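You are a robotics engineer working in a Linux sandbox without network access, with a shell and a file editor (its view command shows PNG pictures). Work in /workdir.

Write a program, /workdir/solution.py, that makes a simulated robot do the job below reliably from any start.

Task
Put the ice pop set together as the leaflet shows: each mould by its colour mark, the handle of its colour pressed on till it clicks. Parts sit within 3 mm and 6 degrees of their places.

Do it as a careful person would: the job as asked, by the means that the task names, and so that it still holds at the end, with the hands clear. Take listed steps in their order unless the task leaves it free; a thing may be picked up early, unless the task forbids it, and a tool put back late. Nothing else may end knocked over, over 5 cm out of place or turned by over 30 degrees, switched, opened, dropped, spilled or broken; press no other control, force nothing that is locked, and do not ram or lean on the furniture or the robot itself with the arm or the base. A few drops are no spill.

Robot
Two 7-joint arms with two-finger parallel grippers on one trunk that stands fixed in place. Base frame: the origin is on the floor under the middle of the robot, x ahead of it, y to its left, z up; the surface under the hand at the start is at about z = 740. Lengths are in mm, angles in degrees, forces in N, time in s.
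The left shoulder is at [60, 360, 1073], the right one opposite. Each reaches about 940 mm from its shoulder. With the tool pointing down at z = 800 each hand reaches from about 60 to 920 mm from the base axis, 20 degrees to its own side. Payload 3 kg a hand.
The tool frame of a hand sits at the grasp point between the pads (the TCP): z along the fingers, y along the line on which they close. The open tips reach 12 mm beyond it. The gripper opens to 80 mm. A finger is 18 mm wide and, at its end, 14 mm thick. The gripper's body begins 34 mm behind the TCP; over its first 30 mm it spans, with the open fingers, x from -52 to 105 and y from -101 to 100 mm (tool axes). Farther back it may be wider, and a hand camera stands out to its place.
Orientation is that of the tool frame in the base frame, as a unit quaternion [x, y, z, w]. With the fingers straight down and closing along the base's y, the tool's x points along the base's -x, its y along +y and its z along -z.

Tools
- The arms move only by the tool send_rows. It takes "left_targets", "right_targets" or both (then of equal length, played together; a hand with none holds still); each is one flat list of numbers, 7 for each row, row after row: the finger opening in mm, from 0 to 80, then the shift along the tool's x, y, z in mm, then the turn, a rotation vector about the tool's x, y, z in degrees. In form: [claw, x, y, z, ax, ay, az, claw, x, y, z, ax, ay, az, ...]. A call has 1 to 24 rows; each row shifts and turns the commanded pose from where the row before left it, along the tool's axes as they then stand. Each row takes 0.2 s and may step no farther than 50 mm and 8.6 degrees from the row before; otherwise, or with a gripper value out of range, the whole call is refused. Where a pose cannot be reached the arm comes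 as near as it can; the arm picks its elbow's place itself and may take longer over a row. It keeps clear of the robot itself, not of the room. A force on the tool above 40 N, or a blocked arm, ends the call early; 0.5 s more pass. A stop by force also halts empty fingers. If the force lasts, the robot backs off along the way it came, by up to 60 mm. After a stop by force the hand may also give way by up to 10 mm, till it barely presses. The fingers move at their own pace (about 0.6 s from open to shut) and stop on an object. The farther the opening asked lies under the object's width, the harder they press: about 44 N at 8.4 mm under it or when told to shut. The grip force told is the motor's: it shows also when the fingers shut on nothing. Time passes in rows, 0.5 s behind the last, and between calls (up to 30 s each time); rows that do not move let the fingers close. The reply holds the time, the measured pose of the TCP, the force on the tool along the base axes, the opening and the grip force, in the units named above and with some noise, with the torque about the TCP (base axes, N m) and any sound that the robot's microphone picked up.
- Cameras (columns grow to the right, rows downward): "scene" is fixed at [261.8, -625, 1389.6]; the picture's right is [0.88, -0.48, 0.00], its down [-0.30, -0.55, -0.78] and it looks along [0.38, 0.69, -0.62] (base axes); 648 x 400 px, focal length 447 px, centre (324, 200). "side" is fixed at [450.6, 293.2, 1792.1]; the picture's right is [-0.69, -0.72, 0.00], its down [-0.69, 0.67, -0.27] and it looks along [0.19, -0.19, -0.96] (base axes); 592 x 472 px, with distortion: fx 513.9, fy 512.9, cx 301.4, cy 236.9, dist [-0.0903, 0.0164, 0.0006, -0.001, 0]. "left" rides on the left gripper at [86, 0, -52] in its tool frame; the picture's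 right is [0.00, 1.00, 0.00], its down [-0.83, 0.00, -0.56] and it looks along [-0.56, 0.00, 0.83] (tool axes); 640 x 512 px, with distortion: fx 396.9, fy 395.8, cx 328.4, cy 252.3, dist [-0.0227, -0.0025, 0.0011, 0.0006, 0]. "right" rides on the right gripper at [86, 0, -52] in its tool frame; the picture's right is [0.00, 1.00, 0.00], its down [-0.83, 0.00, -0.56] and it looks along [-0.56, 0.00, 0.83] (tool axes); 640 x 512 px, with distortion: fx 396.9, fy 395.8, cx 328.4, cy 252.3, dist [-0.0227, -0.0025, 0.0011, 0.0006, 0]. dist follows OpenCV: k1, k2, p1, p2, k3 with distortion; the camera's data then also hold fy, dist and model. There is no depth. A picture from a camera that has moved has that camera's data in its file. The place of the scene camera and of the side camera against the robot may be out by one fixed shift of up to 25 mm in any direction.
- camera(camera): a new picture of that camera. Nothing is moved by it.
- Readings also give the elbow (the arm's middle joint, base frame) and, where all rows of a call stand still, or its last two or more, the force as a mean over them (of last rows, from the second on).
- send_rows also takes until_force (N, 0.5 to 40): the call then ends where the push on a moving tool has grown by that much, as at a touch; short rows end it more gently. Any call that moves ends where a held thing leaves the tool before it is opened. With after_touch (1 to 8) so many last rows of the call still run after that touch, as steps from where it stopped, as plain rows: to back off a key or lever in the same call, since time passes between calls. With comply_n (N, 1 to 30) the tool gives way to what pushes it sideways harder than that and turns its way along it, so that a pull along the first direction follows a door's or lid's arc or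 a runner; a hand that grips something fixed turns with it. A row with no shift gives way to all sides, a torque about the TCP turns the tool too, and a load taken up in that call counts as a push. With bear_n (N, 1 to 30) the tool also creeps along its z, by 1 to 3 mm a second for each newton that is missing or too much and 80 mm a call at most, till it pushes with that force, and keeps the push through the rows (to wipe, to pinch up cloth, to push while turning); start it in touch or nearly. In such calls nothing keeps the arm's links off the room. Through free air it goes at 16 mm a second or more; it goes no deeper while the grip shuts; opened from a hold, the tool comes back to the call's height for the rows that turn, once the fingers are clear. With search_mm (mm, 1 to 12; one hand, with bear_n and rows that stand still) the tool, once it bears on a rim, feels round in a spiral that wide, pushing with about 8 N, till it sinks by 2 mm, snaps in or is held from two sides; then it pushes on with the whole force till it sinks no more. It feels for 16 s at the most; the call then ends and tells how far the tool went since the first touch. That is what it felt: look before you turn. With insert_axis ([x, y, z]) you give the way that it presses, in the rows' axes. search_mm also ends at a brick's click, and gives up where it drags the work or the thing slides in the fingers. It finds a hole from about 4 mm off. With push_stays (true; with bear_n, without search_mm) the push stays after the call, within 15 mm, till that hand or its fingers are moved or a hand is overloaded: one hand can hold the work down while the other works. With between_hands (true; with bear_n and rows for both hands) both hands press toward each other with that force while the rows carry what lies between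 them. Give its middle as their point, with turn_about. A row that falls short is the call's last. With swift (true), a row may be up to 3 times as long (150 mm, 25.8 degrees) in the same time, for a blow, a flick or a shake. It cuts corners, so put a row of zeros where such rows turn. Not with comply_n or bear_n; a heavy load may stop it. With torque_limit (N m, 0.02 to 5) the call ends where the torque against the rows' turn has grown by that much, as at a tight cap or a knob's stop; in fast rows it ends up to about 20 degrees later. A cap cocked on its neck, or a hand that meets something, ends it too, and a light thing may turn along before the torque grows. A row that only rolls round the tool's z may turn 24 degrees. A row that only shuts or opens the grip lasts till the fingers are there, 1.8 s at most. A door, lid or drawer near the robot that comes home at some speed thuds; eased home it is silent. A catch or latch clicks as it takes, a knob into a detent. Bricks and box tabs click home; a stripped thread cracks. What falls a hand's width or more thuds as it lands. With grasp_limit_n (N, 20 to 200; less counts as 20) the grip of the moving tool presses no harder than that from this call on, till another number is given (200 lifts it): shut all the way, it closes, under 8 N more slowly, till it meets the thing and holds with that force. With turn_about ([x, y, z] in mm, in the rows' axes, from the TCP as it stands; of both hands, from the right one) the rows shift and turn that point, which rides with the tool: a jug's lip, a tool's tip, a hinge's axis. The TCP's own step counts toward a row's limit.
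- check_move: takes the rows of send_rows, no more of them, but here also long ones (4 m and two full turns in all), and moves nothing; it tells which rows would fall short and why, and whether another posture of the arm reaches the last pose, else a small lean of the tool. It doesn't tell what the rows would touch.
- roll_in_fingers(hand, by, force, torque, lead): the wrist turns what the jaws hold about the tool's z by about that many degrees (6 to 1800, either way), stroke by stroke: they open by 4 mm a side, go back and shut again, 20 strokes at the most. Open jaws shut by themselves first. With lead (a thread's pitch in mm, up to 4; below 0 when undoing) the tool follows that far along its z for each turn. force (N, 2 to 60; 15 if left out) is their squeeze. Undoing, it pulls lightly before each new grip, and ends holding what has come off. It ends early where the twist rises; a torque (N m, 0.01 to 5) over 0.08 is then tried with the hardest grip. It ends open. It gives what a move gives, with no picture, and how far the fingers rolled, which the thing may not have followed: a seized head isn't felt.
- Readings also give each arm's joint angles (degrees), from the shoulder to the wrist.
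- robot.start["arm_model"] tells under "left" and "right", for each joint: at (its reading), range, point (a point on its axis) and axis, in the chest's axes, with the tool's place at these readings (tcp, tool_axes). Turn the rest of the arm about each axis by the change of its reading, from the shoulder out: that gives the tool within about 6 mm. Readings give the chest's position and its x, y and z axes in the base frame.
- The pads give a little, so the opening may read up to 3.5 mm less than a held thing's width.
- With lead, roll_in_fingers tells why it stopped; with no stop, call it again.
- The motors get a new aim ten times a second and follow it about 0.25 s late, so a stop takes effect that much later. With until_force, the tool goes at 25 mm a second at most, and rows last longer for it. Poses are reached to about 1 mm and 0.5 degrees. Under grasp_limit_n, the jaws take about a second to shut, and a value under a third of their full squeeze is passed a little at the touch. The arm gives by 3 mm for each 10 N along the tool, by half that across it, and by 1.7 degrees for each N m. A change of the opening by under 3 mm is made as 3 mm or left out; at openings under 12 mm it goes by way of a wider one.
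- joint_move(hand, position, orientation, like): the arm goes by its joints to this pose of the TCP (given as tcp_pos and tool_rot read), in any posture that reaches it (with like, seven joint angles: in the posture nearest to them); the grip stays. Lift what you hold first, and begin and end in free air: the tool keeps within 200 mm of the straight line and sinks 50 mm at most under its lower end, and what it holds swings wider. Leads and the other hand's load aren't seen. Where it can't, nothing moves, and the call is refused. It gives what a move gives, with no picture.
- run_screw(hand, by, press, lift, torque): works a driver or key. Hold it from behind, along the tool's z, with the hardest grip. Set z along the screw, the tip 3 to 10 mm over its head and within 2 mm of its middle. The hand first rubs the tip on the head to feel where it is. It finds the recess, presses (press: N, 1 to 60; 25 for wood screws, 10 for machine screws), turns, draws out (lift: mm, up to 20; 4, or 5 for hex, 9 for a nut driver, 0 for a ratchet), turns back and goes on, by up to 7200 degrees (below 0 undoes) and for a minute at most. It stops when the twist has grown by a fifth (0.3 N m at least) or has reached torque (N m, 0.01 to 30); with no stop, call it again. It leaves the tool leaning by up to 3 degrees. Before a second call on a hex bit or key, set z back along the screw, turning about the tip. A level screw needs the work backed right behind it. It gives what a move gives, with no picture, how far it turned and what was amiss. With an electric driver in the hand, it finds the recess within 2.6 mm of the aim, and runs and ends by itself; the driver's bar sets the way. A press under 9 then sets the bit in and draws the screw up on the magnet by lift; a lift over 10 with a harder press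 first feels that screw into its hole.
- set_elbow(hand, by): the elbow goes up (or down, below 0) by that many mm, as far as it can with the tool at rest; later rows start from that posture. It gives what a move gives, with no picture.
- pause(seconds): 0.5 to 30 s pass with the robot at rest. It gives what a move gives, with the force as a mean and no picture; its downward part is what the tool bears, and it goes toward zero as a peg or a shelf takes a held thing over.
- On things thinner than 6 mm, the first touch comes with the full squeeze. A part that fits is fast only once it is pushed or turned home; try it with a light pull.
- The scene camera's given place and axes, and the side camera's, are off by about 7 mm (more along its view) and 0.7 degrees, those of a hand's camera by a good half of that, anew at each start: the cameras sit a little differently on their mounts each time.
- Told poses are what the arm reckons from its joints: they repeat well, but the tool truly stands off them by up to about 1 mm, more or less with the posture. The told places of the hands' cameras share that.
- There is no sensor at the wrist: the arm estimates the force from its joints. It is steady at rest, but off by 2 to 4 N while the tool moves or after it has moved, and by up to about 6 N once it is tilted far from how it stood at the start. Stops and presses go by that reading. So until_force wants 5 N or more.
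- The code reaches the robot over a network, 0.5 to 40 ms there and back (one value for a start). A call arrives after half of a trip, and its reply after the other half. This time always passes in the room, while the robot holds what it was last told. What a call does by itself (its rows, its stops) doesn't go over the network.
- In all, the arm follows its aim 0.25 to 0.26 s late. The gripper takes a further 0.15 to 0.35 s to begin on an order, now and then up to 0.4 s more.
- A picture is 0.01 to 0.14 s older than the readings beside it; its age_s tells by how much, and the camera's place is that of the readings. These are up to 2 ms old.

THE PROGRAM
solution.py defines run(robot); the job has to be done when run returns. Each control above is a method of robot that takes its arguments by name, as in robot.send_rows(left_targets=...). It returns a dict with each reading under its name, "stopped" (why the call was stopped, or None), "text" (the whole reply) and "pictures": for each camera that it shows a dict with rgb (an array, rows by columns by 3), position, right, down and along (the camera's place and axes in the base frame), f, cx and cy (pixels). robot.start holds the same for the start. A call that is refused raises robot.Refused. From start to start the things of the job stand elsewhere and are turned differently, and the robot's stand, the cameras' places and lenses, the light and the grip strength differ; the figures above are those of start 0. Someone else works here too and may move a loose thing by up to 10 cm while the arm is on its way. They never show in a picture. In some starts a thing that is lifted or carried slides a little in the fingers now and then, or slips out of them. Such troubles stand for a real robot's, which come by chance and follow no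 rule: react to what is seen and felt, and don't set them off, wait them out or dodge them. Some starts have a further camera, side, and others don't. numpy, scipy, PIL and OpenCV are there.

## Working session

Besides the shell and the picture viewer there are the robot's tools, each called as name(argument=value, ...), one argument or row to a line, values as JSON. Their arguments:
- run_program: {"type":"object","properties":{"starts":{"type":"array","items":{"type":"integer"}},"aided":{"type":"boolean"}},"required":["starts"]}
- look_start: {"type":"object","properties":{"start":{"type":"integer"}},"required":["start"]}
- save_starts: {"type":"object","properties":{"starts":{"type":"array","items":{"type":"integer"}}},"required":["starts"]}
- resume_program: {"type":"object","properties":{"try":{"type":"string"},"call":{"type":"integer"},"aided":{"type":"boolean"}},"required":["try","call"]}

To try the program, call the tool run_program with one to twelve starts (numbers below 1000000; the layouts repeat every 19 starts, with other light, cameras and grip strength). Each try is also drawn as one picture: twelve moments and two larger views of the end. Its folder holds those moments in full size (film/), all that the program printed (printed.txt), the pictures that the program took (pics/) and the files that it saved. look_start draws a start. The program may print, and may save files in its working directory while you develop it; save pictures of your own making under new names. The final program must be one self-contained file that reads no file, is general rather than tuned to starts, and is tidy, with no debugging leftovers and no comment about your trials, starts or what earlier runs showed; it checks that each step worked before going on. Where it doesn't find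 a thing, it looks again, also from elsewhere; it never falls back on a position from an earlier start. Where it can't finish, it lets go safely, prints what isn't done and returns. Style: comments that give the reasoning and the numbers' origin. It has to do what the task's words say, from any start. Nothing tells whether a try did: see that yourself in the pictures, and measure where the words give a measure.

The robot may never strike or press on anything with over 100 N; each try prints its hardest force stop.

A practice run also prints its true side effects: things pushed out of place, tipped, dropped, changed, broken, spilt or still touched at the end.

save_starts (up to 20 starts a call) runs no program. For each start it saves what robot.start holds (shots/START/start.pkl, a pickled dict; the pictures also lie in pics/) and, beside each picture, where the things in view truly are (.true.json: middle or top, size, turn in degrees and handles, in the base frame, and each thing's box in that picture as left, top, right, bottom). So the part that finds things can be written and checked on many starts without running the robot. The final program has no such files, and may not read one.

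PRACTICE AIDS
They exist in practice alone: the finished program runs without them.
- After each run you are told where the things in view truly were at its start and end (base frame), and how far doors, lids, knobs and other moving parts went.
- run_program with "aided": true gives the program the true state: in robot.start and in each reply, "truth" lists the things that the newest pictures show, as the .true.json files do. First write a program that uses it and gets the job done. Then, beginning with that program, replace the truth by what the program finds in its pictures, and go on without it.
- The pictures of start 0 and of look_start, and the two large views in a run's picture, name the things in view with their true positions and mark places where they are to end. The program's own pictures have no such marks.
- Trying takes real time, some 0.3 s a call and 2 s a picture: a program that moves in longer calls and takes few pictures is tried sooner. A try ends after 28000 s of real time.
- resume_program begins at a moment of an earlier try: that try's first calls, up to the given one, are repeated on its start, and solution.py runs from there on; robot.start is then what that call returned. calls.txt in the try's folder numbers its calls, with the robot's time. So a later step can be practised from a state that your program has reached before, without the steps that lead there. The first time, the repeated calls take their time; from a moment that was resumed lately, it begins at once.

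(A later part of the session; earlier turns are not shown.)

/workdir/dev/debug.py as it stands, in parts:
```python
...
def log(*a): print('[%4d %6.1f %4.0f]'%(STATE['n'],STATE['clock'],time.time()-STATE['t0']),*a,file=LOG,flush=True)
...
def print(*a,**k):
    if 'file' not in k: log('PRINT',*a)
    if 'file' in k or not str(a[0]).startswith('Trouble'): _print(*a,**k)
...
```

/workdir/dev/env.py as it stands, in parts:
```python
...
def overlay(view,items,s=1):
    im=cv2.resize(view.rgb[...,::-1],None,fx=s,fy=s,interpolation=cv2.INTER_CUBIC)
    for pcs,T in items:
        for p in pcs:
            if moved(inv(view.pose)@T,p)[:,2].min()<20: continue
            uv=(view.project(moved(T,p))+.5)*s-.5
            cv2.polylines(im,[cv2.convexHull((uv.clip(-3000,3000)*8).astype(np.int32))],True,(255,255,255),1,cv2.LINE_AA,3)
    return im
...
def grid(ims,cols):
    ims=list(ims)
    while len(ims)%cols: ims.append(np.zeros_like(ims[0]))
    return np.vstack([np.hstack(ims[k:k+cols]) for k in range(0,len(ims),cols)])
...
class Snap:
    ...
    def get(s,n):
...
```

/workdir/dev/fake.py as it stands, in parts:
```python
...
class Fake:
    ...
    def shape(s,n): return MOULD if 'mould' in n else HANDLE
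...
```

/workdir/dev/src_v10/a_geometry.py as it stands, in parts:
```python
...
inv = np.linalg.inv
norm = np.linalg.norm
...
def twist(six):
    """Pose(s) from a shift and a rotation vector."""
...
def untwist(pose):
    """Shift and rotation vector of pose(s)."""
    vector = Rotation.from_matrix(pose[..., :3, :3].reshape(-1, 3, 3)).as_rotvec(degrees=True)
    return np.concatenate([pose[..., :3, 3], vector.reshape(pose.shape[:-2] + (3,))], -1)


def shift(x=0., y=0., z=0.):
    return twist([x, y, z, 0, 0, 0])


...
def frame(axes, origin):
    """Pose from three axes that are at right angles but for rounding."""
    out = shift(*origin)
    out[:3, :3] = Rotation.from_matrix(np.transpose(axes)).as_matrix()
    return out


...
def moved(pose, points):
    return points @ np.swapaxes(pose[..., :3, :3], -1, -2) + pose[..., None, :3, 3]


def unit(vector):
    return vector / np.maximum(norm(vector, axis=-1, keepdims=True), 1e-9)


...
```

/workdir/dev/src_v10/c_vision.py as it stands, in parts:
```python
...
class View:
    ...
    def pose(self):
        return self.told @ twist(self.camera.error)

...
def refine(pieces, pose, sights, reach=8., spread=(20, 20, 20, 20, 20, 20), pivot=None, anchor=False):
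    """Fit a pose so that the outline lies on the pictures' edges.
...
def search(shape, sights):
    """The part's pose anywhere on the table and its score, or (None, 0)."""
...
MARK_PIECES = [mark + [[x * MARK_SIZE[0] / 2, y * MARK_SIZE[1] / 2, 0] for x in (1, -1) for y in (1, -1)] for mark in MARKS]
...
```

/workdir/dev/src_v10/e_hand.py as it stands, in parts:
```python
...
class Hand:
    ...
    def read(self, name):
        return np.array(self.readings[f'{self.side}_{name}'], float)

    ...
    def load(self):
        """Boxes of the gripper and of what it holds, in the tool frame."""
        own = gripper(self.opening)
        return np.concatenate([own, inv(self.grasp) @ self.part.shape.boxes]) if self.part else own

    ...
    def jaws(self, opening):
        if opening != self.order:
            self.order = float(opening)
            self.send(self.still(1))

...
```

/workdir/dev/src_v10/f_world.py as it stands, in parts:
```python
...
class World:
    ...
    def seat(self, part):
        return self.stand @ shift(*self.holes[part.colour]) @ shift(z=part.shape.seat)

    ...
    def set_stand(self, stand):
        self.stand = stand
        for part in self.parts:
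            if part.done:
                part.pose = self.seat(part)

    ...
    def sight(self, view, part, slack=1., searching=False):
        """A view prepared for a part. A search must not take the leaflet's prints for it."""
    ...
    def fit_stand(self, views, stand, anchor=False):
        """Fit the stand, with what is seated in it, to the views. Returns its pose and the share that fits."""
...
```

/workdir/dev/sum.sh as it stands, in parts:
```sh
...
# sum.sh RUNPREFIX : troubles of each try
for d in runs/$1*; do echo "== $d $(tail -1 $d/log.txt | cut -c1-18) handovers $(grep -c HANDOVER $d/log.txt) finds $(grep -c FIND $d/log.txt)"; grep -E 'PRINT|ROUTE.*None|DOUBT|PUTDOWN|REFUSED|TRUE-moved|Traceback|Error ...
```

```bash
cd /workdir; cat > dev/t26.py <<'E'
exec(open('dev/env.py').read())
ims=[]
for run,n in(('011_start121',401),('011_start121',419),('011_start122',516),('011_start122',535),('011_start126',304),('011_start126',323),('011_start131',374),('011_start131',394),('011_start131',411)):
    S=Snap(run);w,v,P=S.get(n);_,u,_=S.get(n+1);part,T0=v.loads[0];u.loads=v.loads
    told=[x.told.copy() for x in(v,u)]
    stand,share=w.fit_stand([v,u],w.stand,anchor=True);w.set_stand(stand)
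    print(run,n,'anchor',[(x.told-t)[:3,3] for x,t in zip((v,u),told)],'firm',[(1/np.sqrt(np.linalg.eigvalsh(x.firmness)+1e-6)).round(2).tolist() for x in(v,u)],'along',(u.pose[:3,2]@v.tool[:3,:3]).round(2).tolist())
    for wt,sq in((1,4),(.4,.7),(1,.7),(.4,4)):
        sights=[w.sight(x,part,1.5) for x in(v,u)];sights[0].weight*=wt
        T,sh=refine(part.shape.pieces,T0,sights,reach=18,spread=(6,1.5,6,sq,12,sq),pivot=v.tool)
        plug=moved(inv(v.tool)@T,np.array([[0,0,4.]]))[0]
        print('   ',wt,sq,'plug',plug,untwist(inv(v.tool)@T@inv(T0)@v.tool),'off',[s.offset@v.tool[:3,:3] for s in sights],'%.2f'%sh)
    m=P[part.colour+' mould'];sights=[w.sight(x,m,1.5) for x in(v,u)]
    M,sh=refine(m.shape.pieces,m.pose,sights,reach=6,spread=(1,1,.1,1,1,1));print('    mould mouth off',(moved(M,np.array([[0,0,45.]]))-moved(m.pose,np.array([[0,0,45.]])))[0]@v.tool[:3,:3],'%.2f'%sh)
    if n in(401,516,304,374):
        for x in(v,u): ims.append(overlay(x,[(part.shape.pieces,T)]+[(p.shape.pieces,p.pose) for p in w.parts if p.done]+[(MARK_PIECES,stand)]))
cv2.imwrite('my/t26.png',grid(ims,4))
E
OMP_NUM_THREADS=1 python dev/t26.py
```

```text
011_start121 401 anchor [array([ 0.2,  0.4, -0.5]), array([-0.2, -0.4, -0.1])] firm [[0.45, 0.11, 0.09], [0.79, 0.21, 0.15]] along [0.44, 0.82, 0.36]
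    1 4 plug [ 0.5  0.8 34.8] [ 0.   0.6  1.9 -0.3  0.9 -0.6] off [array([-0.1,  0. ,  0.4]), array([-0.6, -0.4, -0.6])] 0.83
    0.4 0.7 plug [ 0.6  0.9 34.7] [ 0.   0.7  1.7 -0.3  0.9 -0.2] off [array([ 0. , -0. ,  0.1]), array([-0.6, -0.3, -0.4])] 0.88
    1 0.7 plug [ 0.5  0.8 34.8] [ 0.   0.6  1.9 -0.3  0.9 -0.4] off [array([-0.1,  0. ,  0.4]), array([-0.6, -0.5, -0.6])] 0.82
    0.4 4 plug [ 0.6  0.9 34.7] [ 0.   0.7  1.7 -0.3  1.  -0.5] off [array([ 0. , -0. ,  0.1]), array([-0.5, -0.3, -0.4])] 0.85
    mould mouth off [-0.7 -0.8  0. ] 0.93
011_start121 419 anchor [array([ 0.7,  0.3, -0.1]), array([-0.7, -0.3, -0.6])] firm [[0.45, 0.11, 0.09], [0.76, 0.19, 0.16]] along [-0.07, 0.91, 0.4]
    1 4 plug [ 5.   1.  33.3] [-0.3  0.1 -1.  -0.   7.9 -0.4] off [array([ 0.1, -0. , -0.1]), array([-0.2, -0.3, -0.3])] 0.82
    0.4 0.7 plug [ 4.9  0.9 33.4] [-0.6 -0.  -0.8 -0.1  8.2 -0.1] off [array([0. , 0. , 0.1]), array([-0.2, -0.3, -0.3])] 0.81
    1 0.7 plug [ 5.   1.  33.3] [-0.4  0.1 -0.9 -0.   8.  -0.2] off [array([ 0.1, -0. , -0. ]), array([-0.2, -0.3, -0.3])] 0.82
    0.4 4 plug [ 4.9  0.9 33.4] [-0.6  0.  -0.8 -0.1  8.2 -0.1] off [array([0. , 0. , 0.1]), array([-0.2, -0.3, -0.3])] 0.81
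    mould mouth off [-0.4 -0.8  0. ] 0.96
011_start122 516 anchor [array([-0.3,  0.4, -0.6]), array([ 0.3, -0.4, -0.5])] firm [[0.27, 0.13, 0.06], [0.34, 0.11, 0.08]] along [0.54, -0.81, 0.22]
    1 4 plug [ 9.7 -1.4 32.5] [ 1.3 -1.5  0.6 -0.2 -0.3  0.3] off [array([ 0.,  0., -0.]), array([ 0. , -0.1,  0. ])] 0.82
    0.4 0.7 plug [ 9.7 -1.4 32.5] [ 1.3 -1.5  0.6 -0.2 -0.3  0.2] off [array([0., 0., 0.]), array([ 0., -0.,  0.])] 0.82
    1 0.7 plug [ 9.7 -1.4 32.5] [ 1.3 -1.5  0.6 -0.2 -0.3  0.2] off [array([ 0.,  0., -0.]), array([ 0., -0.,  0.])] 0.82
    0.4 4 plug [ 9.7 -1.4 32.5] [ 1.3 -1.4  0.6 -0.1 -0.3  0.3] off [array([0., 0., 0.]), array([ 0., -0.,  0.])] 0.82
    mould mouth off [ 0.2 -0.3 -0. ] 0.87
011_start122 535 anchor [array([-0.4,  0.7,  0. ]), array([ 0.4, -0.7, -0.3])] firm [[0.29, 0.13, 0.06], [0.33, 0.11, 0.08]] along [0.53, -0.81, 0.23]
    1 4 plug [ 6.5 -1.6 32.2] [-0.6 -0.4 -1.  -0.5 -4.5 -0.2] off [array([ 0. , -0. , -0.2]), array([ 0. , -0.1,  0.1])] 0.82
    0.4 0.7 plug [ 6.5 -1.6 32.3] [-0.7 -0.4 -0.9 -0.3 -4.4 -0.1] off [array([ 0. , -0. , -0.1]), array([ 0. , -0.1,  0.1])] 0.81
    1 0.7 plug [ 6.5 -1.6 32.2] [-0.6 -0.5 -1.  -0.4 -4.5 -0.2] off [array([ 0. , -0. , -0.2]), array([ 0. , -0.1,  0.1])] 0.82
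    0.4 4 plug [ 6.5 -1.6 32.3] [-0.7 -0.4 -0.9 -0.4 -4.4 -0.2] off [array([ 0. , -0. , -0.1]), array([ 0. , -0.1,  0.1])] 0.82
    mould mouth off [-0.3  0.3  0.1] 0.89
011_start126 304 anchor [array([ 0.5, -1.1,  0.4]), array([-0.5,  1.1,  0.8])] firm [[0.44, 0.16, 0.09], [0.6, 0.18, 0.12]] along [0.4, 0.84, 0.36]
    1 4 plug [-0.2 -2.7 33.7] [ 0.  -2.8  0.7 -0.1 -0.4 -0. ] off [array([ 0.2,  0. , -0.2]), array([-0. ,  0.3,  0.2])] 0.78
    0.4 0.7 plug [-0.3 -2.6 33.9] [-0.2 -2.6  0.9 -0.1 -0.3 -0. ] off [array([ 0.1, -0. , -0. ]), array([-0. ,  0.2,  0.1])] 0.73
    1 0.7 plug [-0.2 -2.7 33.7] [ 0.  -2.8  0.7 -0.1 -0.4 -0. ] off [array([ 0.2,  0. , -0.2]), array([-0. ,  0.3,  0.2])] 0.79
    0.4 4 plug [-0.3 -2.6 33.9] [-0.2 -2.6  0.9 -0.1 -0.3 -0.1] off [array([ 0.1, -0. , -0. ]), array([-0. ,  0.2,  0.1])] 0.72
    mould mouth off [-0.8 -0.3 -0. ] 0.98
011_start126 323 anchor [array([ 0.6, -0.8, -0. ]), array([-0.6,  0.8,  0.6])] firm [[0.44, 0.15, 0.09], [0.4, 0.12, 0.11]] along [0.6, 0.71, 0.37]
    1 4 plug [ 4.3 -2.9 32.2] [ 0.3 -0.3 -1.4  0.1  7.4  0.2] off [array([ 0.2, -0. , -0. ]), array([-0. ,  0.1,  0. ])] 0.79
    0.4 0.7 plug [ 4.2 -2.8 32.4] [ 0.1 -0.2 -1.3  0.   7.6 -0. ] off [array([ 0.1, -0. ,  0.1]), array([-0.1,  0. , -0. ])] 0.79
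    1 0.7 plug [ 4.3 -2.9 32.3] [ 0.3 -0.3 -1.4  0.1  7.4  0.1] off [array([ 0.2, -0. , -0. ]), array([-0. ,  0.1,  0. ])] 0.78
    0.4 4 plug [ 4.2 -2.8 32.3] [ 0.1 -0.2 -1.3  0.   7.6 -0.1] off [array([ 0.1, -0. ,  0.1]), array([-0.1,  0. , -0. ])] 0.78
    mould mouth off [0.1 0.3 0. ] 0.96
011_start131 374 anchor [array([-0.5,  0.5, -1.6]), array([ 0.5, -0.5,  0.4])] firm [[0.41, 0.1, 0.08], [0.72, 0.21, 0.13]] along [-0.09, -0.93, 0.36]
    1 4 plug [ 2.1  0.1 34.2] [ 2.2 -0.2  1.2 -0.5 -0.2  0. ] off [array([ 0. , -0. , -0.2]), array([ 0.2, -0.5,  0.5])] 0.74
    0.4 0.7 plug [ 2.2  0.2 34.2] [ 2.3  0.1  1.2 -0.2 -0.2 -0.1] off [array([ 0. , -0. , -0.2]), array([ 0.2, -0.4,  0.4])] 0.77
    1 0.7 plug [ 2.1  0.1 34.2] [ 2.2 -0.1  1.2 -0.4 -0.2 -0. ] off [array([ 0. , -0. , -0.2]), array([ 0.2, -0.5,  0.5])] 0.74
    0.4 4 plug [ 2.2  0.1 34.2] [ 2.3 -0.1  1.2 -0.4 -0.2 -0.1] off [array([ 0. , -0. , -0.2]), array([ 0.2, -0.4,  0.4])] 0.74
    mould mouth off [-0.4 -0.4  0. ] 1.00
011_start131 394 anchor [array([0.6, 0.4, 0.3]), array([-0.6, -0.4,  0.1])] firm [[0.44, 0.16, 0.09], [0.67, 0.2, 0.13]] along [0.31, 0.88, 0.37]
    1 4 plug [ 4.8 -2.1 30.8] [-1.2 -2.1 -2.9  0.4  6.3  0.2] off [array([ 0.1,  0. , -0.4]), array([0. , 0.2, 0.3])] 0.68
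    0.4 0.7 plug [ 4.6 -2.  31.3] [-1.5 -2.  -2.5  0.4  6.6  0.1] off [array([ 0.1,  0. , -0.3]), array([0. , 0.1, 0.2])] 0.66
    1 0.7 plug [ 4.8 -2.1 30.8] [-1.2 -2.1 -2.9  0.4  6.3  0.1] off [array([ 0.1,  0. , -0.4]), array([0. , 0.2, 0.3])] 0.69
    0.4 4 plug [ 4.6 -2.  31.3] [-1.5 -2.  -2.5  0.4  6.6  0.2] off [array([ 0. ,  0. , -0.3]), array([0. , 0.1, 0.2])] 0.66
    mould mouth off [-0.2 -0.2 -0. ] 0.93
011_start131 411 anchor [array([-0.5,  0.3, -0.7]), array([ 0.5, -0.3,  0.4])] firm [[0.39, 0.09, 0.08], [0.74, 0.19, 0.14]] along [0.58, -0.76, 0.3]
    1 4 plug [ 5.4 -0.2 31.2] [ 1.3  1.2 -0.2 -1.2 -1.  -0.4] off [array([ 0. , -0. , -0.4]), array([ 0.9, -0.6,  0.7])] 0.78
    0.4 0.7 plug [ 5.4 -0.  31.3] [ 1.2  1.8  0.  -0.4 -0.7 -0. ] off [array([ 0. , -0. , -0.3]), array([ 0.8, -0.5,  0.5])] 0.73
    1 0.7 plug [ 5.4 -0.2 31.2] [ 1.3  1.2 -0.1 -1.1 -1.  -0.1] off [array([ 0. , -0.1, -0.4]), array([ 0.9, -0.6,  0.7])] 0.78
    0.4 4 plug [ 5.4 -0.1 31.2] [ 1.3  1.4 -0.1 -1.1 -0.9 -0.6] off [array([ 0. , -0. , -0.3]), array([ 0.8, -0.5,  0.6])] 0.78
    mould mouth off [-0.8  0.1  0.1] 0.98
```

View /workdir/my/t26.png

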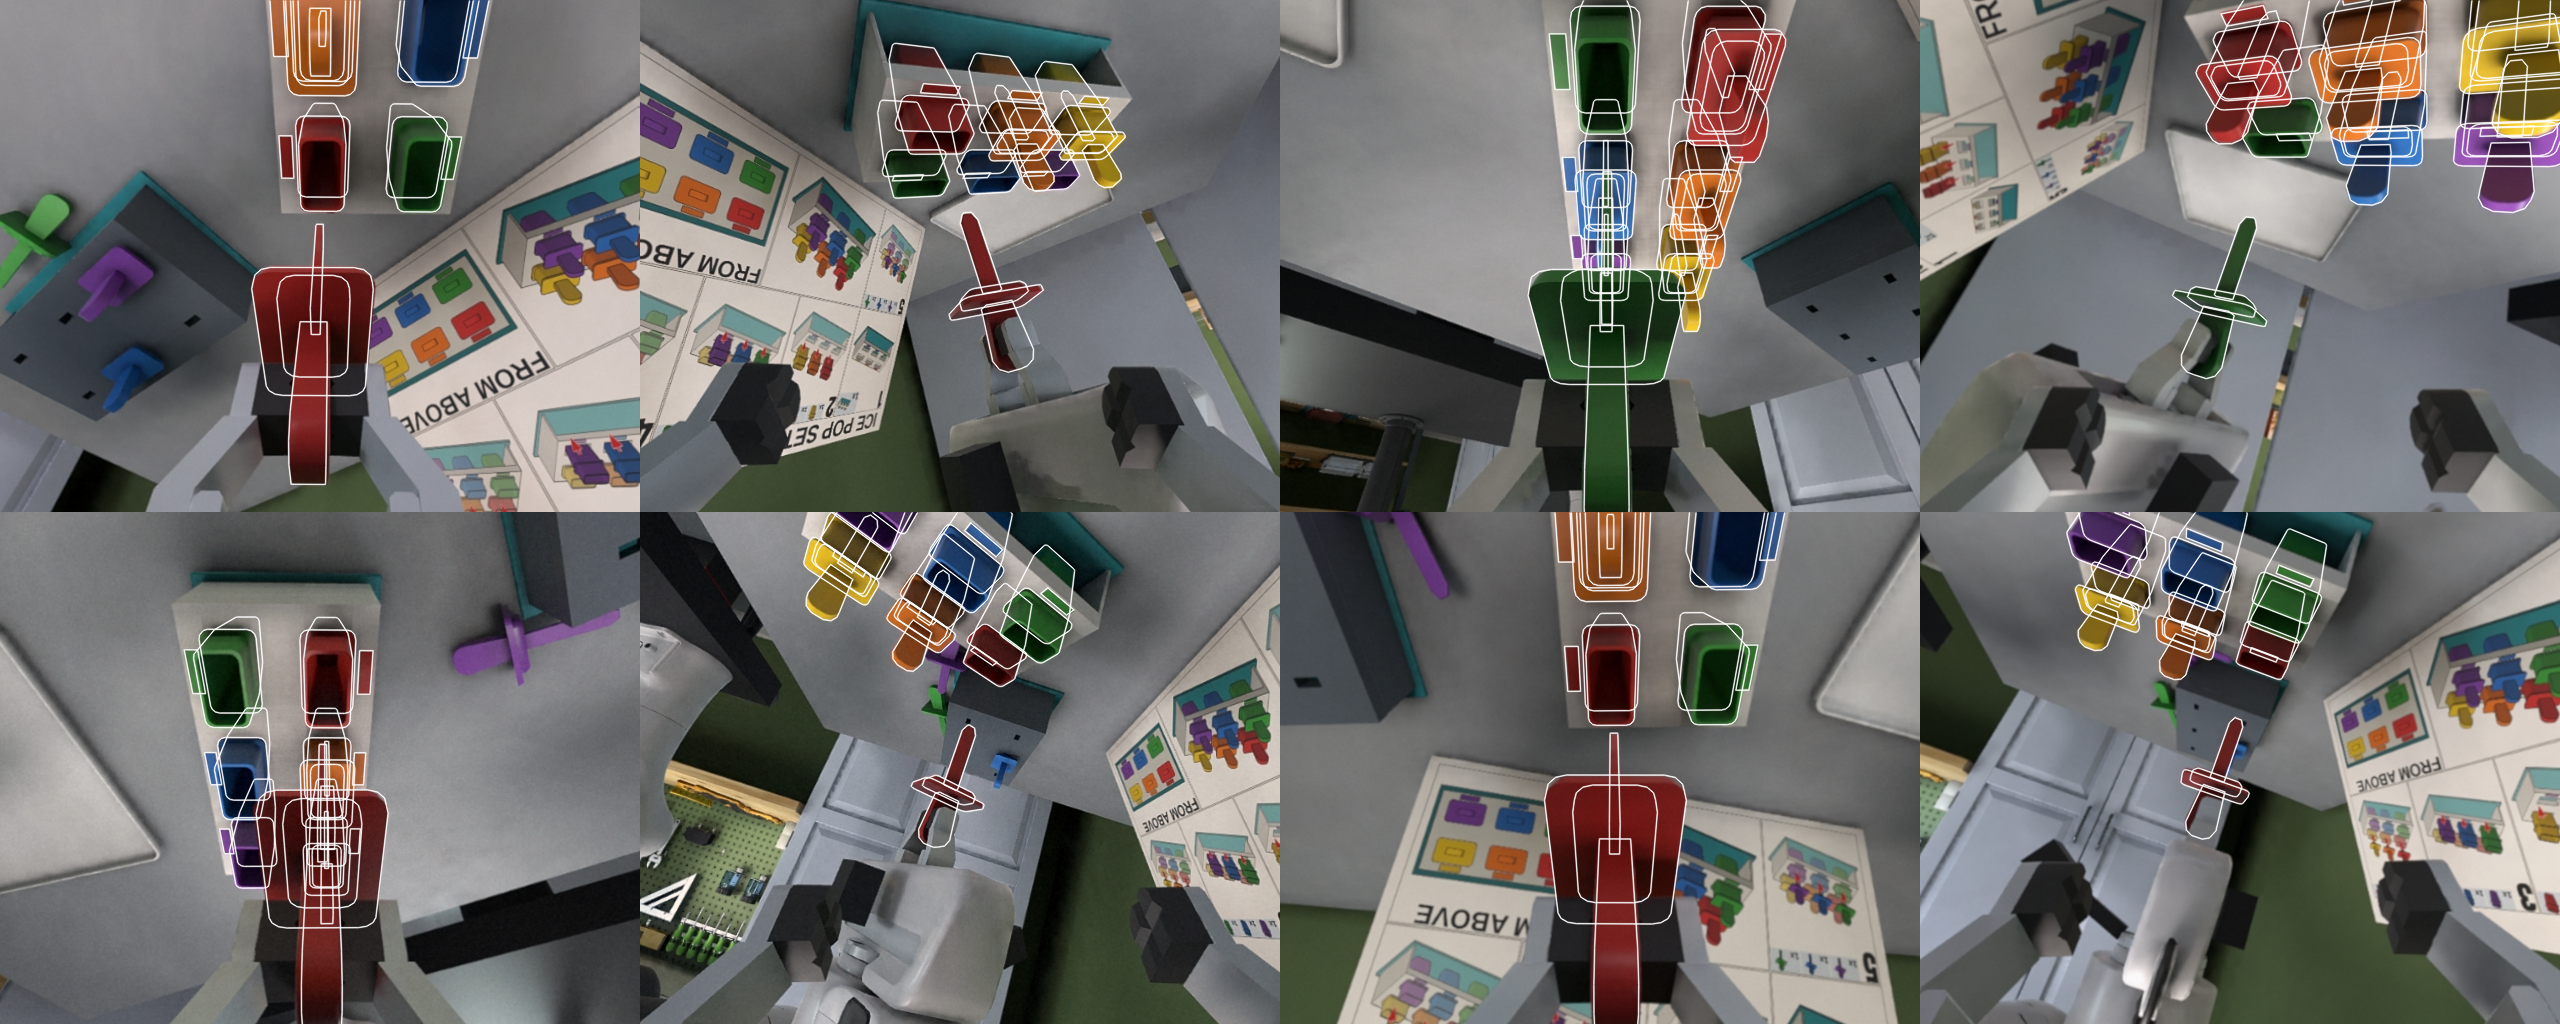

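```bash
cd /workdir; cat dev/calls.py; cat > dev/t27.py <<'E'
exec(open('dev/env.py').read())
for run,n,side in(('011_start121',401,'left'),('011_start121',419,'left'),('011_start122',516,'left'),('011_start126',304,'right'),('011_start131',374,'right'),('011_start131',394,'right'),('011_start131',411,'right')):
    start,rec=pickle.load(open(f'runs/{run}/rec.pkl','rb'));print(run,n)
    P=lambda o:frame(Rotation.from_quat(o[side+'_tool_rot']).as_matrix().T,o[side+'_tcp_pos'])
    H=P(rec[n+1][1])
    for k in range(n+1,n+10):
        name,o=rec[k]
        if name!='send_rows': break
        T=P(o);print('  ',k+1,T[:3,3]-H[:3,3],untwist(inv(H)@T)[3:],'F',o[side+'_contact_force'],'T',o[side+'_wrist_torque'],o[side+'_gripper_width'],o[side+'_finger_force'],(o['stopped'] or '')[:18],'snap'*('snap' in o['text']))
    print('   tool x',H[:3,0].round(2).tolist())
start,rec=pickle.load(open(f'runs/011_start121/rec.pkl','rb'));print(rec[404][1]['text'])
E
OMP_NUM_THREADS=1 python dev/t27.py
```

```text
import pickle,sys
s,rec=pickle.load(open(f'/workdir/runs/{sys.argv[1]}/rec.pkl','rb'));h=sys.argv[2]
for k in range(int(sys.argv[3]),int(sys.argv[4])+1):
    n,o=rec[k-1]
    if isinstance(o,str) or n=='camera': print(k,n,o if isinstance(o,str) else '');continue
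    print(k,n,o['clock'],o[h+'_tcp_pos'],'w',o[h+'_gripper_width'],'g',o[h+'_finger_force'],'F',o[h+'_contact_force'],(o['stopped'] or '')[:70],[l for l in o['text'].splitlines() if 'heard' in l])
011_start121 401
   403 [0. 0. 0.] [-0.  0. -0.] F [0.7, -1.4, -1.9] T [0.04, 0.17, -0.15] 8.6 39.9  
   404 [  -1.3   -0.3 -117.8] [-0.  -0.1  0. ] F [-0.1, -1.6, -0.1] T [0.12, -0.03, 0.01] 8.6 40.1  
   405 [   2.    -3.2 -123.3] [-0.2 -0.3  0. ] F [1.2, -2.1, 0.7] T [0.2, 0.02, 0.04] 8.6 39.9 stopped in row 20  
   406 [   2.    -3.2 -123.3] [-0.2 -0.2  0. ] F [1.1, -2.2, 0.8] T [0.2, 0.03, 0.02] 8.6 40.2  
   407 [   2.    -3.2 -123.3] [-0.2 -0.2  0. ] F [1.1, -2.1, 0.8] T [0.17, 0.02, 0.03] 8.6 39.9  
   408 [   3.5   -3.6 -123.2] [ 0.  -0.6  0. ] F [0.6, -0.7, 4.1] T [0.05, 0.14, 0.04] 8.6 40.0 stopped in row 18  
   409 [   2.7   -3.5 -123.1] [-0.1 -0.3 -0.1] F [2.0, -0.7, 3.0] T [-0.02, 0.07, 0.07] 8.6 40.3  
   410 [   1.7   -3.1 -123.2] [0.1 0.2 0.1] F [1.8, -0.7, 3.6] T [-0.09, 0.04, 0.02] 8.6 40.1  
   411 [ 0.1 -0.9 -2.2] [0.1 0.3 0.5] F [0.5, -1.7, -1.5] T [0.2, 0.04, -0.1] 8.6 40.1  
   tool x [-0.76, 0.65, -0.01]
011_start121 419
   421 [0. 0. 0.] [ 0. -0.  0.] F [2.2, -1.3, -0.7] T [0.05, 0.29, 0.02] 8.6 39.6  
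   422 [  -1.5   -0.3 -117.1] [ 0.   0.1 -0. ] F [0.8, -0.7, 1.9] T [0.09, 0.14, -0.05] 8.6 39.9  
   423 [  -0.6   -0.9 -125.9] [-0.1  0.   0. ] F [1.0, -0.4, 2.6] T [-0.01, 0.0, 0.05] 8.6 40.0 stopped in row 22  snap
   424 [  -1.    -0.8 -125.9] [-0.2 -0.3  0.1] F [3.8, -2.0, 3.3] T [-0.03, 0.04, 0.05] 8.6 39.9  
   425 [  -1.2   -0.8 -125.7] [-0.3 -0.6  0.1] F [3.9, -1.7, 3.3] T [0.0, 0.05, 0.03] 8.6 40.2  
   426 [  -2.1    0.4 -126.4] [-0.2 -0.   0.1] F [1.3, -1.0, 0.3] T [0.04, 0.18, 0.08] 16.4 0.0  
   427 [-1.1  0.6 -0.7] [-0.2  0.3  0.1] F [1.1, -1.4, 0.1] T [0.05, 0.05, -0.08] 16.4 0.1  
   428 [-1.1  0.6 -0.8] [-0.2  0.3  0.1] F [1.2, -1.4, 0.1] T [0.08, 0.07, -0.09] 79.6 0.0  
   tool x [-0.75, 0.64, -0.16]
011_start122 516
   518 [0. 0. 0.] [0. 0. 0.] F [-0.9, 0.3, 2.0] T [-0.37, -0.11, -0.19] 8.4 43.8  
   519 [  -0.2   -0.5 -116.6] [0. 0. 0.] F [-1.7, 1.5, 0.7] T [-0.25, -0.28, 0.08] 8.4 43.9  
   520 [   2.3    0.9 -123.3] [-0.3  0.2  0.2] F [-0.6, 2.2, 1.8] T [-0.31, -0.04, 0.17] 8.4 43.2 stopped in row 18  
   521 [   2.6    1.1 -122.3] [-0.3  0.1  0.2] F [-0.5, 1.6, 1.1] T [-0.37, -0.02, 0.1] 8.4 43.9  
   522 [   2.6    1.2 -121.4] [-0.3  0.1  0.2] F [0.3, 1.9, 1.1] T [-0.3, -0.09, 0.02] 8.4 43.5  
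   523 [   4.1    0.6 -124.3] [0.1 0.8 0.2] F [-2.9, 2.2, 6.9] T [-0.08, -0.16, -0.17] 8.4 44.4 stopped in row 20  
   524 [   3.7    0.8 -124.3] [0.1 0.9 0.2] F [-2.1, 1.3, 6.6] T [-0.11, -0.39, -0.12] 8.4 44.1  
   525 [   3.1    0.9 -124.2] [-0.1  0.8  0.2] F [-1.8, 1.5, 6.8] T [-0.11, -0.39, -0.12] 8.4 44.3  
   526 [ 0.3  0.2 -1.7] [ 0.3 -0.4  0.1] F [-2.0, 0.2, 0.6] T [-0.31, -0.2, -0.05] 8.4 44.1  
   tool x [0.71, 0.65, -0.26]
011_start126 304
   306 [0. 0. 0.] [ 0. -0.  0.] F [-2.5, 0.5, 0.4] T [0.03, -0.17, -0.08] 8.6 25.4  
   307 [   0.8   -0.5 -117.4] [ 0. -0.  0.] F [-1.2, -0.8, 2.3] T [0.13, -0.06, -0.11] 8.6 25.0  
   308 [   1.1    0.6 -120.8] [0.2 0.3 0.2] F [-0.7, 0.2, 0.4] T [0.05, 0.05, -0.18] 8.6 24.9 stopped in row 16  
   309 [   0.7   -0.9 -120.6] [0.5 0.1 0.2] F [0.1, 0.9, 1.0] T [-0.11, 0.01, -0.11] 8.6 24.6  
   310 [   0.4   -1.7 -120. ] [ 0.6 -0.   0.3] F [0.3, 1.7, 2.3] T [-0.05, 0.07, -0.25] 8.6 25.2  
   311 [   0.7    0.1 -122.4] [0.7 0.1 0. ] F [-1.6, 0.5, 4.9] T [0.12, -0.11, -0.11] 8.6 25.2 stopped in row 19  
   312 [   0.6   -0.3 -122.2] [ 0.7 -0.2  0. ] F [0.0, 3.1, 4.0] T [0.23, -0.13, -0.2] 8.6 25.6  
   313 [   0.6   -0.6 -122.4] [ 0.6 -0.3  0. ] F [0.0, 2.9, 3.9] T [0.22, -0.15, -0.19] 8.6 25.3  
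   314 [ 0.  -1.5 -0.5] [ 0.1 -0.7 -0. ] F [0.1, 0.1, -0.4] T [0.11, 0.03, -0.36] 8.6 24.7  
   tool x [0.88, -0.47, 0.01]
011_start131 374
   376 [0. 0. 0.] [ 0.  0. -0.] F [-3.0, -0.9, -1.9] T [-0.05, -0.23, 0.1] 8.5 33.4  
   377 [  -0.8    0.1 -117.9] [ 0.  0. -0.] F [-1.5, 0.0, 0.2] T [-0.14, -0.15, 0.22] 8.5 33.3  
   378 [   3.6    0.5 -123.1] [-0.6 -0.8 -0.1] F [-2.8, 0.5, 0.7] T [-0.29, -0.38, 0.27] 8.5 32.7 stopped in row 23  
   379 [   3.6    0.4 -123.2] [-0.6 -0.7 -0.1] F [-3.1, 0.5, 1.1] T [-0.29, -0.37, 0.27] 8.5 33.2  
   380 [   3.6    0.4 -123.2] [-0.5 -0.7 -0.1] F [-3.1, 0.3, 1.0] T [-0.29, -0.39, 0.27] 8.5 32.9  
   381 [   3.4    1.  -125.9] [-0.4 -1.3 -0.2] F [-6.9, -4.2, 30.1] T [-0.33, -0.43, 0.28] 8.5 32.8  
   382 [   3.8    1.3 -125.7] [-0.3 -1.3 -0.2] F [-2.7, -0.5, 3.4] T [-0.04, -0.22, 0.17] 8.5 32.9  
   383 [ 0.4  0.1 -1.8] [-0.1  0.1 -0.2] F [-1.2, 0.0, -1.0] T [-0.12, -0.12, 0.12] 8.5 32.9  
   tool x [-0.99, -0.13, 0.01]
011_start131 394
   396 [0. 0. 0.] [-0. -0.  0.] F [-2.0, 0.5, -2.1] T [-0.11, -0.21, 0.15] 8.5 32.8  
   397 [  10.4    1.2 -115.6] [ 0.  -0.1 -0. ] F [-2.5, 0.6, -1.5] T [-0.17, -0.2, 0.18] 8.5 32.9  
   398 [ 0.7 -1.3  0.5] [ 0.  -0.1 -0. ] F [-2.8, 0.8, -1.9] T [-0.16, -0.26, 0.14] 8.5 33.0  
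   tool x [0.99, 0.13, -0.03]
011_start131 411
   413 [0. 0. 0.] [ 0. -0.  0.] F [-0.7, 0.8, -1.6] T [-0.24, -0.12, 0.18] 8.5 32.9  
   414 [  -0.3    0.2 -118. ] [ 0. -0.  0.] F [-2.2, -1.5, -1.1] T [0.09, -0.19, 0.34] 8.5 32.8  
   415 [   4.9    0.7 -122.5] [-0.2 -0.7  0.2] F [-1.3, 0.1, 0.9] T [-0.27, -0.1, 0.17] 8.5 33.1 stopped in row 22  
   416 [   5.     0.8 -122.5] [-0.2 -0.7  0.2] F [-1.3, 0.4, 1.3] T [-0.25, -0.13, 0.18] 8.5 33.0  
   417 [   5.1    0.8 -122.5] [-0.2 -0.7  0.2] F [-1.1, 0.5, 1.2] T [-0.25, -0.13, 0.17] 8.5 33.0  
   418 [   3.8    1.2 -124.8] [-0.1 -1.5  0.3] F [-4.5, -5.2, 30.0] T [-0.2, -0.2, 0.1] 8.6 32.9  
   419 [   3.7    1.4 -123.6] [ 0.  -1.5  0.3] F [-3.4, -1.2, 3.0] T [-0.2, -0.37, 0.05] 8.5 32.8  
   420 [0.1 0.  0.7] [0.2 0.4 0.2] F [-2.9, 0.6, -1.3] T [-0.08, -0.21, 0.06] 8.5 33.2  
   tool x [-0.98, -0.14, -0.1]
clock: 683.2
left_tcp_pos: [673.5, -4.2, 869.4]
left_tool_rot: [0.344, 0.939, -0.004, 0.006]
left_contact_force: [1.2, -2.1, 0.7]
left_wrist_torque: [0.2, 0.02, 0.04]
left_gripper_width: 8.6
left_finger_force: 39.9
left_joint angles: [26.7, 42.1, 4.8, 87.0, -3.8, 50.4, -7.5]
left_elbow: [300.0, 231.0, 1253.0]
right_tcp_pos: [664.3, -143.9, 1021.2]
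right_tool_rot: [-0.515, 0.796, 0.281, 0.152]
right_contact_force: [-0.3, -1.4, -0.1]
right_wrist_torque: [0.02, -0.14, 0.3]
right_gripper_width: 80.0
right_finger_force: 0.0
right_joint angles: [5.2, 17.8, 6.8, 106.5, 42.1, 58.5, -77.8]
right_elbow: [233.0, -333.9, 1349.1]
left joints allow a turn about the tool's z of: [220.0, -150.0]
chest position: [-0.0, 0.1, 1073.1]
chest axes: [[1.0, 0.0, 0.0001], [0.0, 1.0, 0.0], [-0.0001, 0.0, 1.0]]
stopped in row 20 (left hand): the force on the tool changed by as much as was asked; the commanded pose now lies on the row's line, as far along as the tool got
```

```bash
cd /workdir; cat > dev/t28.py <<'E'
exec(open('dev/env.py').read())
import re
rows=[]
for run in sorted(glob.glob('runs/008_start*')+glob.glob('runs/01[0-9]_start*')):
    start,rec=pickle.load(open(f'{run}/rec.pkl','rb'));L=open(run+'/log.txt').read().splitlines()
    for l in L:
        if 'PLACE' in l and 'handle' in l: pl=l[18:].split();side=pl[pl.index('handle')+1];desc=l[l.index('PLACE')+6:l.index('gap')]
        if 'grasp True' in l: n=int(l[1:5]);g=l[l.index('change')+7:l.index(']',l.index('change'))+1]
        if ' press ' in l:
            ok='True' in l;P=lambda o:frame(Rotation.from_quat(o[side+'_tool_rot']).as_matrix().T,o[side+'_tcp_pos'])
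            H,A,B=(P(rec[k][1]) for k in(n,n+1,n+2));o=rec[n+2][1]
            rad=unit(np.r_[A[:2,3]-[60,360*(1 if side=='left' else -1)],0]);reach=norm(A[:2,3]-[60,360*(1 if side=='left' else -1)])
            tan=np.cross([0,0,1],rad);M=np.array([rad,tan,[0,0,1]])
            m=re.search(r'row (\d+)',o['stopped'] or '')
            rows.append((run[5:],n,ok,desc,reach,abs(rad@A[:3,1]),M@(A-H)[:3,3],M@(B-A)[:3,3],m and m[1],'snap' in o['text'],g,o[side+'_finger_force']))
pickle.dump(rows,open('my/t28.pkl','wb'))
R=np.array([np.r_[r[4],r[5],r[6],r[7]] for r in rows if r[9]]);print(len(rows),len(R));print(R.mean(0),R.std(0),R.min(0),R.max(0),sep='\n')
for r in rows:
    if not r[9] or abs(r[7][0])>2: print(r[0],r[1],r[2],r[3],'reach %.0f jaws.rad %.2f'%(r[4],r[5]),*r[6:])
from collections import Counter
print(Counter((r[0][:3],r[8]) for r in rows))
E
OMP_NUM_THREADS=1 python dev/t28.py
```

```text
204 196
[ 723.6    0.5    0.1   -0.1 -117.5    0.5    0.    -7.2]
[60.4  0.3  0.7  0.7  0.6  0.5  0.5  0.8]
[ 530.7    0.    -1.8   -1.8 -118.6   -1.    -1.1   -9.9]
[ 876.5    1.     2.     2.  -115.6    2.1    1.2   -5.1]
008_start105 407 True purple handle right w9 p[ 0.  0. 37.] lean0  reach 701 jaws.rad 0.45 [   1.1    0.4 -117.3] [ 1.1 -0.4 -2.8] 18 False [ 3.   0.3  0.6  0.1 -0.8 -0.3] 30.5
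010_start116 396 True blue handle right w9 p[ 0.  0. 37.] lean0  reach 752 jaws.rad 0.59 [  -1.3    0.2 -117.8] [ 2.1 -0.2 -7.9] 23 True [-0.6 -0.   0.1 -0.5 -0.5 -0.1] 24.7
011_start121 402 False red handle left w9 p[ 0.  0. 37.] lean0  reach 709 jaws.rad 0.17 [  -1.    -0.9 -117.8] [ 4.3 -0.8 -5.5] 20 False [ 0.   0.7  1.7 -0.3  0.9 -0.2] 39.9
011_start122 483 True blue handle right w8 p[ 0.  0. 37.] lean15  reach 792 jaws.rad 0.03 [   1.1    0.2 -116.5] [ 1.4  0.1 -2.6] 19 False [-0.6 -1.1  2.7  0.   0.8  0.1] 44.6
011_start122 517 False green handle left w8 p[ 0.  0. 37.] lean15  reach 669 jaws.rad 0.82 [  -0.1   -0.5 -116.6] [ 2.1  1.9 -6.7] 18 False [ 1.3 -1.4  0.6 -0.1 -0.3  0.2] 43.2
011_start126 305 False red handle right w9 p[ 0.  0. 37.] lean0  reach 712 jaws.rad 0.88 [   0.4   -0.9 -117.4] [ 0.9  0.7 -3.4] 16 False [-0.1 -2.7  0.9 -0.1 -0.3 -0. ] 24.9
011_start131 375 False red handle right w9 p[ 0.  0. 37.] lean0  reach 792 jaws.rad 0.45 [  -0.6    0.5 -117.9] [ 3.9 -2.1 -5.2] 23 False [ 2.3  0.2  1.2 -0.  -0.2 -0. ] 32.7
011_start131 395 False red handle right w8 p[-2.  0. 38.] lean0  reach 798 jaws.rad 0.44 [   9.3   -4.8 -115.6] [ -9.5   3.3 116.1] None False [-1.5 -2.  -2.6  0.4  6.6  0.1] 33.0
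011_start131 412 False red handle right w8 p[-1. -2. 36.] lean6  reach 793 jaws.rad 0.43 [  -0.1    0.3 -118. ] [ 4.6 -2.5 -4.5] 22 False [ 1.1  1.9  0.1 -0.3 -0.6  0. ] 33.1
Counter({('011', '20'): 22, ('008', '20'): 20, ('010', '21'): 19, ('011', '19'): 17, ('008', '19'): 15, ('010', '19'): 12, ('011', '21'): 12, ('010', '20'): 11, ('010', '18'): 11, ('011', '22'): 11, ('011', '18'): 9, ('010', '23'): 8, ('010', '22'): 8, ('008', '21'): 5, ('008', '18'): 5, ('008', '17'): 4, ('011', '23'): 4, ('008', '23'): 3, ('010', '17'): 2, ('008', '22'): 1, ('008', '16'): 1, ('010', '16'): 1, ('011', '16'): 1, ('011', None): 1, ('011', '24'): 1})
```

```bash
cd /workdir; cat > dev/t29.py <<'E'
exec(open('dev/env.py').read())
import re
rows=[]
for run in sorted(glob.glob('runs/01[01]_start*')+glob.glob('runs/008_start105'))[int(sys.argv[1]):int(sys.argv[2])]:
    start,rec=pickle.load(open(f'{run}/rec.pkl','rb'));L=open(run+'/log.txt').read().splitlines();S=Snap(run[5:])
    for l in L:
        if 'PLACE' in l and 'handle' in l: pl=l[18:].split();side=pl[pl.index('handle')+1]
        if 'grasp True' in l: n=int(l[1:5])
        if ' press ' in l:
            P=lambda o:frame(Rotation.from_quat(o[side+'_tool_rot']).as_matrix().T,o[side+'_tcp_pos'])
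            H,A,B=(P(rec[k][1]) for k in(n,n+1,n+2));o=rec[n+2][1]
            e=np.array(l[l.rindex('[')+1:l.rindex(']')].split(),float);tool=P(rec[int(l[1:5])-1][1])@inv(twist(e))
            if n-1 not in S.by: continue
            w,v,Q=S.get(n-1);_,u,_=S.get(n);part,T0=v.loads[0];u.loads=v.loads
            stand,share=w.fit_stand([v,u],w.stand,anchor=True);w.set_stand(stand);seat=w.seat(part)
            m=Q[part.colour+' mould'];sights=[w.sight(x,m,.3) for x in(v,u)]
            M,sh=refine(m.shape.pieces,m.pose,sights,reach=6,spread=(1,1,.1,.1,.1,1.5));mouth=untwist(inv(m.pose)@M)
            track=untwist(inv(seat)@A@inv(tool)@seat);track[:3]=moved(inv(seat)@A@inv(tool)@seat,np.array([[0,0,3.]]))[0]-[0,0,11]
            hov=untwist(inv(seat)@shift(z=-125)@H@inv(tool)@seat)
            rows.append(dict(run=run[5:],n=n,snap='snap' in o['text'],track=track,mouth=mouth,hov=hov,sh=sh,side=side,push=(B-A)[:3,3]@seat[:3,:3],F=np.array(rec[n+1][1][side+'_contact_force'])))
pickle.dump(rows,open(f'my/t29_{sys.argv[1]}.pkl','wb'))
E
OMP_NUM_THREADS=1 timeout 575 python dev/t29.py 0 25; cat > dev/t30.py <<'E'
import pickle,numpy as np
np.set_printoptions(suppress=True,precision=1,linewidth=200)
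R=pickle.load(open('my/t29_0.pkl','rb'));ok=[r for r in R if r['snap']]
for k in('hov','track','mouth'): print(k,np.array([r[k] for r in ok]).mean(0),np.array([r[k] for r in ok]).std(0).round(2).tolist(),np.abs([r[k] for r in ok]).max(0))
E=np.array([r['track']-r['mouth'] for r in ok]);print('rel',E.std(0),np.abs(E).max(0),np.percentile(np.abs(E),95,axis=0))
for r in R:
    if not r['snap']: print(r['run'],r['n'],r['side'],'track',r['track'],'mouth',r['mouth'][[0,1,5]],'rel',(r['track']-r['mouth'])[[0,1,5]],'push',r['push'])
E
python dev/t30.py
```

```text
hov [-0. -0.  0.  0. -0.  0.] [0.31, 0.3, 0.28, 0.14, 0.15, 0.15] [0.7 0.8 0.8 0.3 0.4 0.4]
track [ 0.1 -0.2 -0.4  0.  -0.   0. ] [0.64, 0.58, 0.57, 0.13, 0.15, 0.15] [1.5 1.8 1.5 0.3 0.4 0.3]
mouth [ 0.  0. -0. -0. -0. -0.] [0.36, 0.3, 0.02, 0.01, 0.01, 0.44] [1.1 1.  0.1 0.  0.  1.7]
rel [0.7 0.7 0.6 0.1 0.1 0.5] [2.1 1.9 1.6 0.3 0.4 1.8] [1.4 1.2 1.2 0.3 0.3 0.9]
008_start105 407 right track [ 0.6  0.7 -0.4  0.2 -0.1  0.1] mouth [0.2 0.1 0.5] rel [ 0.5  0.6 -0.3] push [ 1.2  0.1 -2.8]
011_start121 402 left track [ 1.3  0.9 -0.5 -0.1 -0.1  0.1] mouth [-0.5  0.6  0.4] rel [ 1.8  0.3 -0.3] push [-4.4  0.1 -5.5]
011_start122 483 right track [ 0.9  0.1  0.5  0.2 -0.1  0.1] mouth [-0.  -0.  -0.2] rel [0.9 0.2 0.3] push [ 1.4  0.1 -2.6]
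011_start122 517 left track [-0.9  0.4  0.5 -0.1  0.3  0.1] mouth [0.1 0.3 0.1] rel [-1.   0.1  0.1] push [ 2.8 -0.6 -6.7]
011_start126 305 right track [-1.4  0.3 -0.8  0.2  0.1  0.1] mouth [ 0.6 -0.2 -0.5] rel [-2.   0.5  0.6] push [ 0.3 -1.1 -3.4]
011_start131 375 right track [-0.7 -0.  -0.8 -0.1 -0.  -0.3] mouth [ 0.4 -0.4  0.2] rel [-1.1  0.4 -0.6] push [ 4.4 -0.2 -5.2]
011_start131 395 right track [12.9  0.4  3.1  0.4 -4.4 -0.4] mouth [-0.2  0.1 -0.3] rel [13.   0.2 -0.1] push [-10.3  -1.3 116.1]
011_start131 412 right track [-0.6  0.5 -1.5 -0.  -0.1  0.1] mouth [0.8 0.1 0.3] rel [-1.3  0.3 -0.1] push [ 5.2 -0.2 -4.5]
```

```bash
cd /workdir; python dev/calls.py 011_start131 right 383 400; python - <<'E'
import pickle
s,rec=pickle.load(open('runs/011_start131/rec.pkl','rb'))
for k in(393,396,397): print(k,[l for l in rec[k-1][1]['text'].splitlines() if not l.startswith(('left_','chest'))])
print(s['arm_model']['right']['range'])
E
sed -n 395,399p runs/011_start131/calls.txt | cut -c1-400;  grep -n "^\[ *\(38[3-9]\|39[0-9]\) " runs/011_start131/log.txt | cut -c1-220
```

```text
383 send_rows 633.5 [718.3, 82.1, 990.9] w 8.5 g 32.9 F [-1.2, 0.0, -1.0]  []
384 joint_move 635.3 [718.2, 82.3, 990.8] w 8.5 g 33.0 F [-1.2, -0.6, -1.3]  []
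385 joint_move 636.9 [718.0, 82.5, 990.8] w 8.5 g 33.0 F [-1.3, -0.4, -1.6]  []
386 send_rows 637.6 [718.1, 82.4, 990.9] w 8.5 g 33.2 F [-1.4, -0.4, -1.5]  []
387 joint_move 639.7 [717.5, 81.8, 991.1] w 8.5 g 33.4 F [-2.1, 0.0, -2.2]  []
388 joint_move 641.8 [716.1, 81.5, 992.4] w 8.5 g 32.7 F [-1.6, 0.3, -1.3]  []
389 joint_move 643.9 [713.2, 82.1, 992.6] w 8.5 g 33.2 F [-1.3, 0.3, -1.1]  []
390 send_rows 644.6 [713.1, 82.3, 992.8] w 8.5 g 33.0 F [-2.6, 0.6, -0.5]  []
391 joint_move 647.3 [713.3, 81.9, 992.8] w 8.5 g 32.9 F [-1.1, 0.2, -0.2]  []
392 joint_move 648.8 [713.2, 81.8, 992.8] w 8.5 g 32.4 F [-2.1, 0.2, -0.6]  []
393 send_rows 649.5 [713.1, 82.2, 992.7] w 8.5 g 32.9 F [-2.0, 0.2, -1.0]  []
394 camera 
395 camera 
396 send_rows 652.2 [713.0, 81.9, 991.6] w 8.5 g 32.8 F [-2.0, 0.5, -2.1]  []
397 send_rows 657.5 [723.4, 83.1, 876.0] w 8.5 g 32.9 F [-2.5, 0.6, -1.5]  []
398 send_rows 660.0 [713.7, 80.6, 992.1] w 8.5 g 33.0 F [-2.8, 0.8, -1.9]  []
399 joint_move 662.9 [713.7, 80.9, 992.0] w 8.5 g 32.4 F [-2.4, 0.7, -1.6]  []
400 joint_move 664.4 [713.5, 80.9, 991.9] w 8.5 g 33.0 F [-1.1, 0.2, -0.4]  []
393 ['clock: 649.5', 'right_tcp_pos: [713.1, 82.2, 992.7]', 'right_tool_rot: [0.998, 0.067, 0.0, 0.002]', 'right_contact_force: [-2.0, 0.2, -1.0]', 'right_mean force: [-2.11, 0.19, -0.97]', 'right_wrist_torque: [-0.02, -0.14, 0.1]', 'right_gripper_width: 8.5', 'right_finger_force: 32.9', 'right_joint angles: [31.4, 56.7, 6.3, 42.4, -5.5, 81.2, -151.9]', 'right_elbow: [319.0, -191.1, 1177.9]', "left joints allow a turn about the tool's z of: [130.0, -190.0]"]
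396 ['clock: 652.2', 'right_tcp_pos: [713.0, 81.9, 991.6]', 'right_tool_rot: [0.998, 0.067, -0.017, 0.002]', 'right_contact_force: [-2.0, 0.5, -2.1]', 'right_wrist_torque: [-0.11, -0.21, 0.15]', 'right_gripper_width: 8.5', 'right_finger_force: 32.8', 'right_joint angles: [31.8, 62.8, 6.5, 31.1, -4.9, 88.1, -152.6]', 'right_elbow: [326.0, -184.3, 1145.0]', 'right hand out of reach, approached as far as the arm can: row 1 (row 1: the arm is stretched; short by 2.0 mm and 4.0 degrees)', "right joints allow a turn about the tool's z of: [270.0, -60.0]"]
397 ['clock: 657.5', 'right_tcp_pos: [723.4, 83.1, 876.0]', 'right_tool_rot: [0.998, 0.067, -0.018, 0.002]', 'right_contact_force: [-2.5, 0.6, -1.5]', 'right_wrist_torque: [-0.17, -0.2, 0.18]', 'right_gripper_width: 8.5', 'right_finger_force: 32.9', 'right_joint angles: [31.0, 69.1, 6.8, 36.7, -5.7, 76.4, -152.7]', 'right_elbow: [332.8, -184.0, 1108.9]', "right joints allow a turn about the tool's z of: [280.0, -60.0]"]
[[-164.0, 164.0], [-99.0, 99.0], [-164.0, 164.0], [6.0, 174.0], [-164.0, 164.0], [-33.0, 179.0], [-209.0, 119.0]]
395 649.7 s camera
396 652.2 s send_rows
397 657.5 s send_rows
398 660.0 s send_rows
399 662.9 s joint_move
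258:[ 383  633.5  998] PRINT Trouble: the red handle did not go home.
259:[ 383  633.5  998] PLACE red handle right w8 p[-2.  0. 38.] lean0 gap 0
260:[ 390  644.6 1013]    watch (array([ 588.3,  355.2, 1049.9]), [0.43, -0.83, -0.36], 'along jaws 0.88')
261:[ 394  649.5 1018]       photo right
262:[ 395  649.5 1019]       photo left
263:[ 395  649.5 1020]       stand share 0.90 [-1.3  0.9 -0.  -0.  -0.1  0.4] 
264:[ 395  649.5 1021]       fit handle views 2 score 0.80 moved 9.4
265:[ 395  649.5 1021]    grasp True right change [-1.5 -2.  -2.6  0.4  6.6  0.1] 
266:[ 397  657.5 1030]    press False [  9.1  -0.1 -12.    0.4   4.4   0.4]
267:[ 398  660.0 1033] PRINT Trouble: the red handle did not go home.
268:[ 398  660.0 1034] PLACE red handle right w8 p[-1. -2. 36.] lean6 gap 0
```

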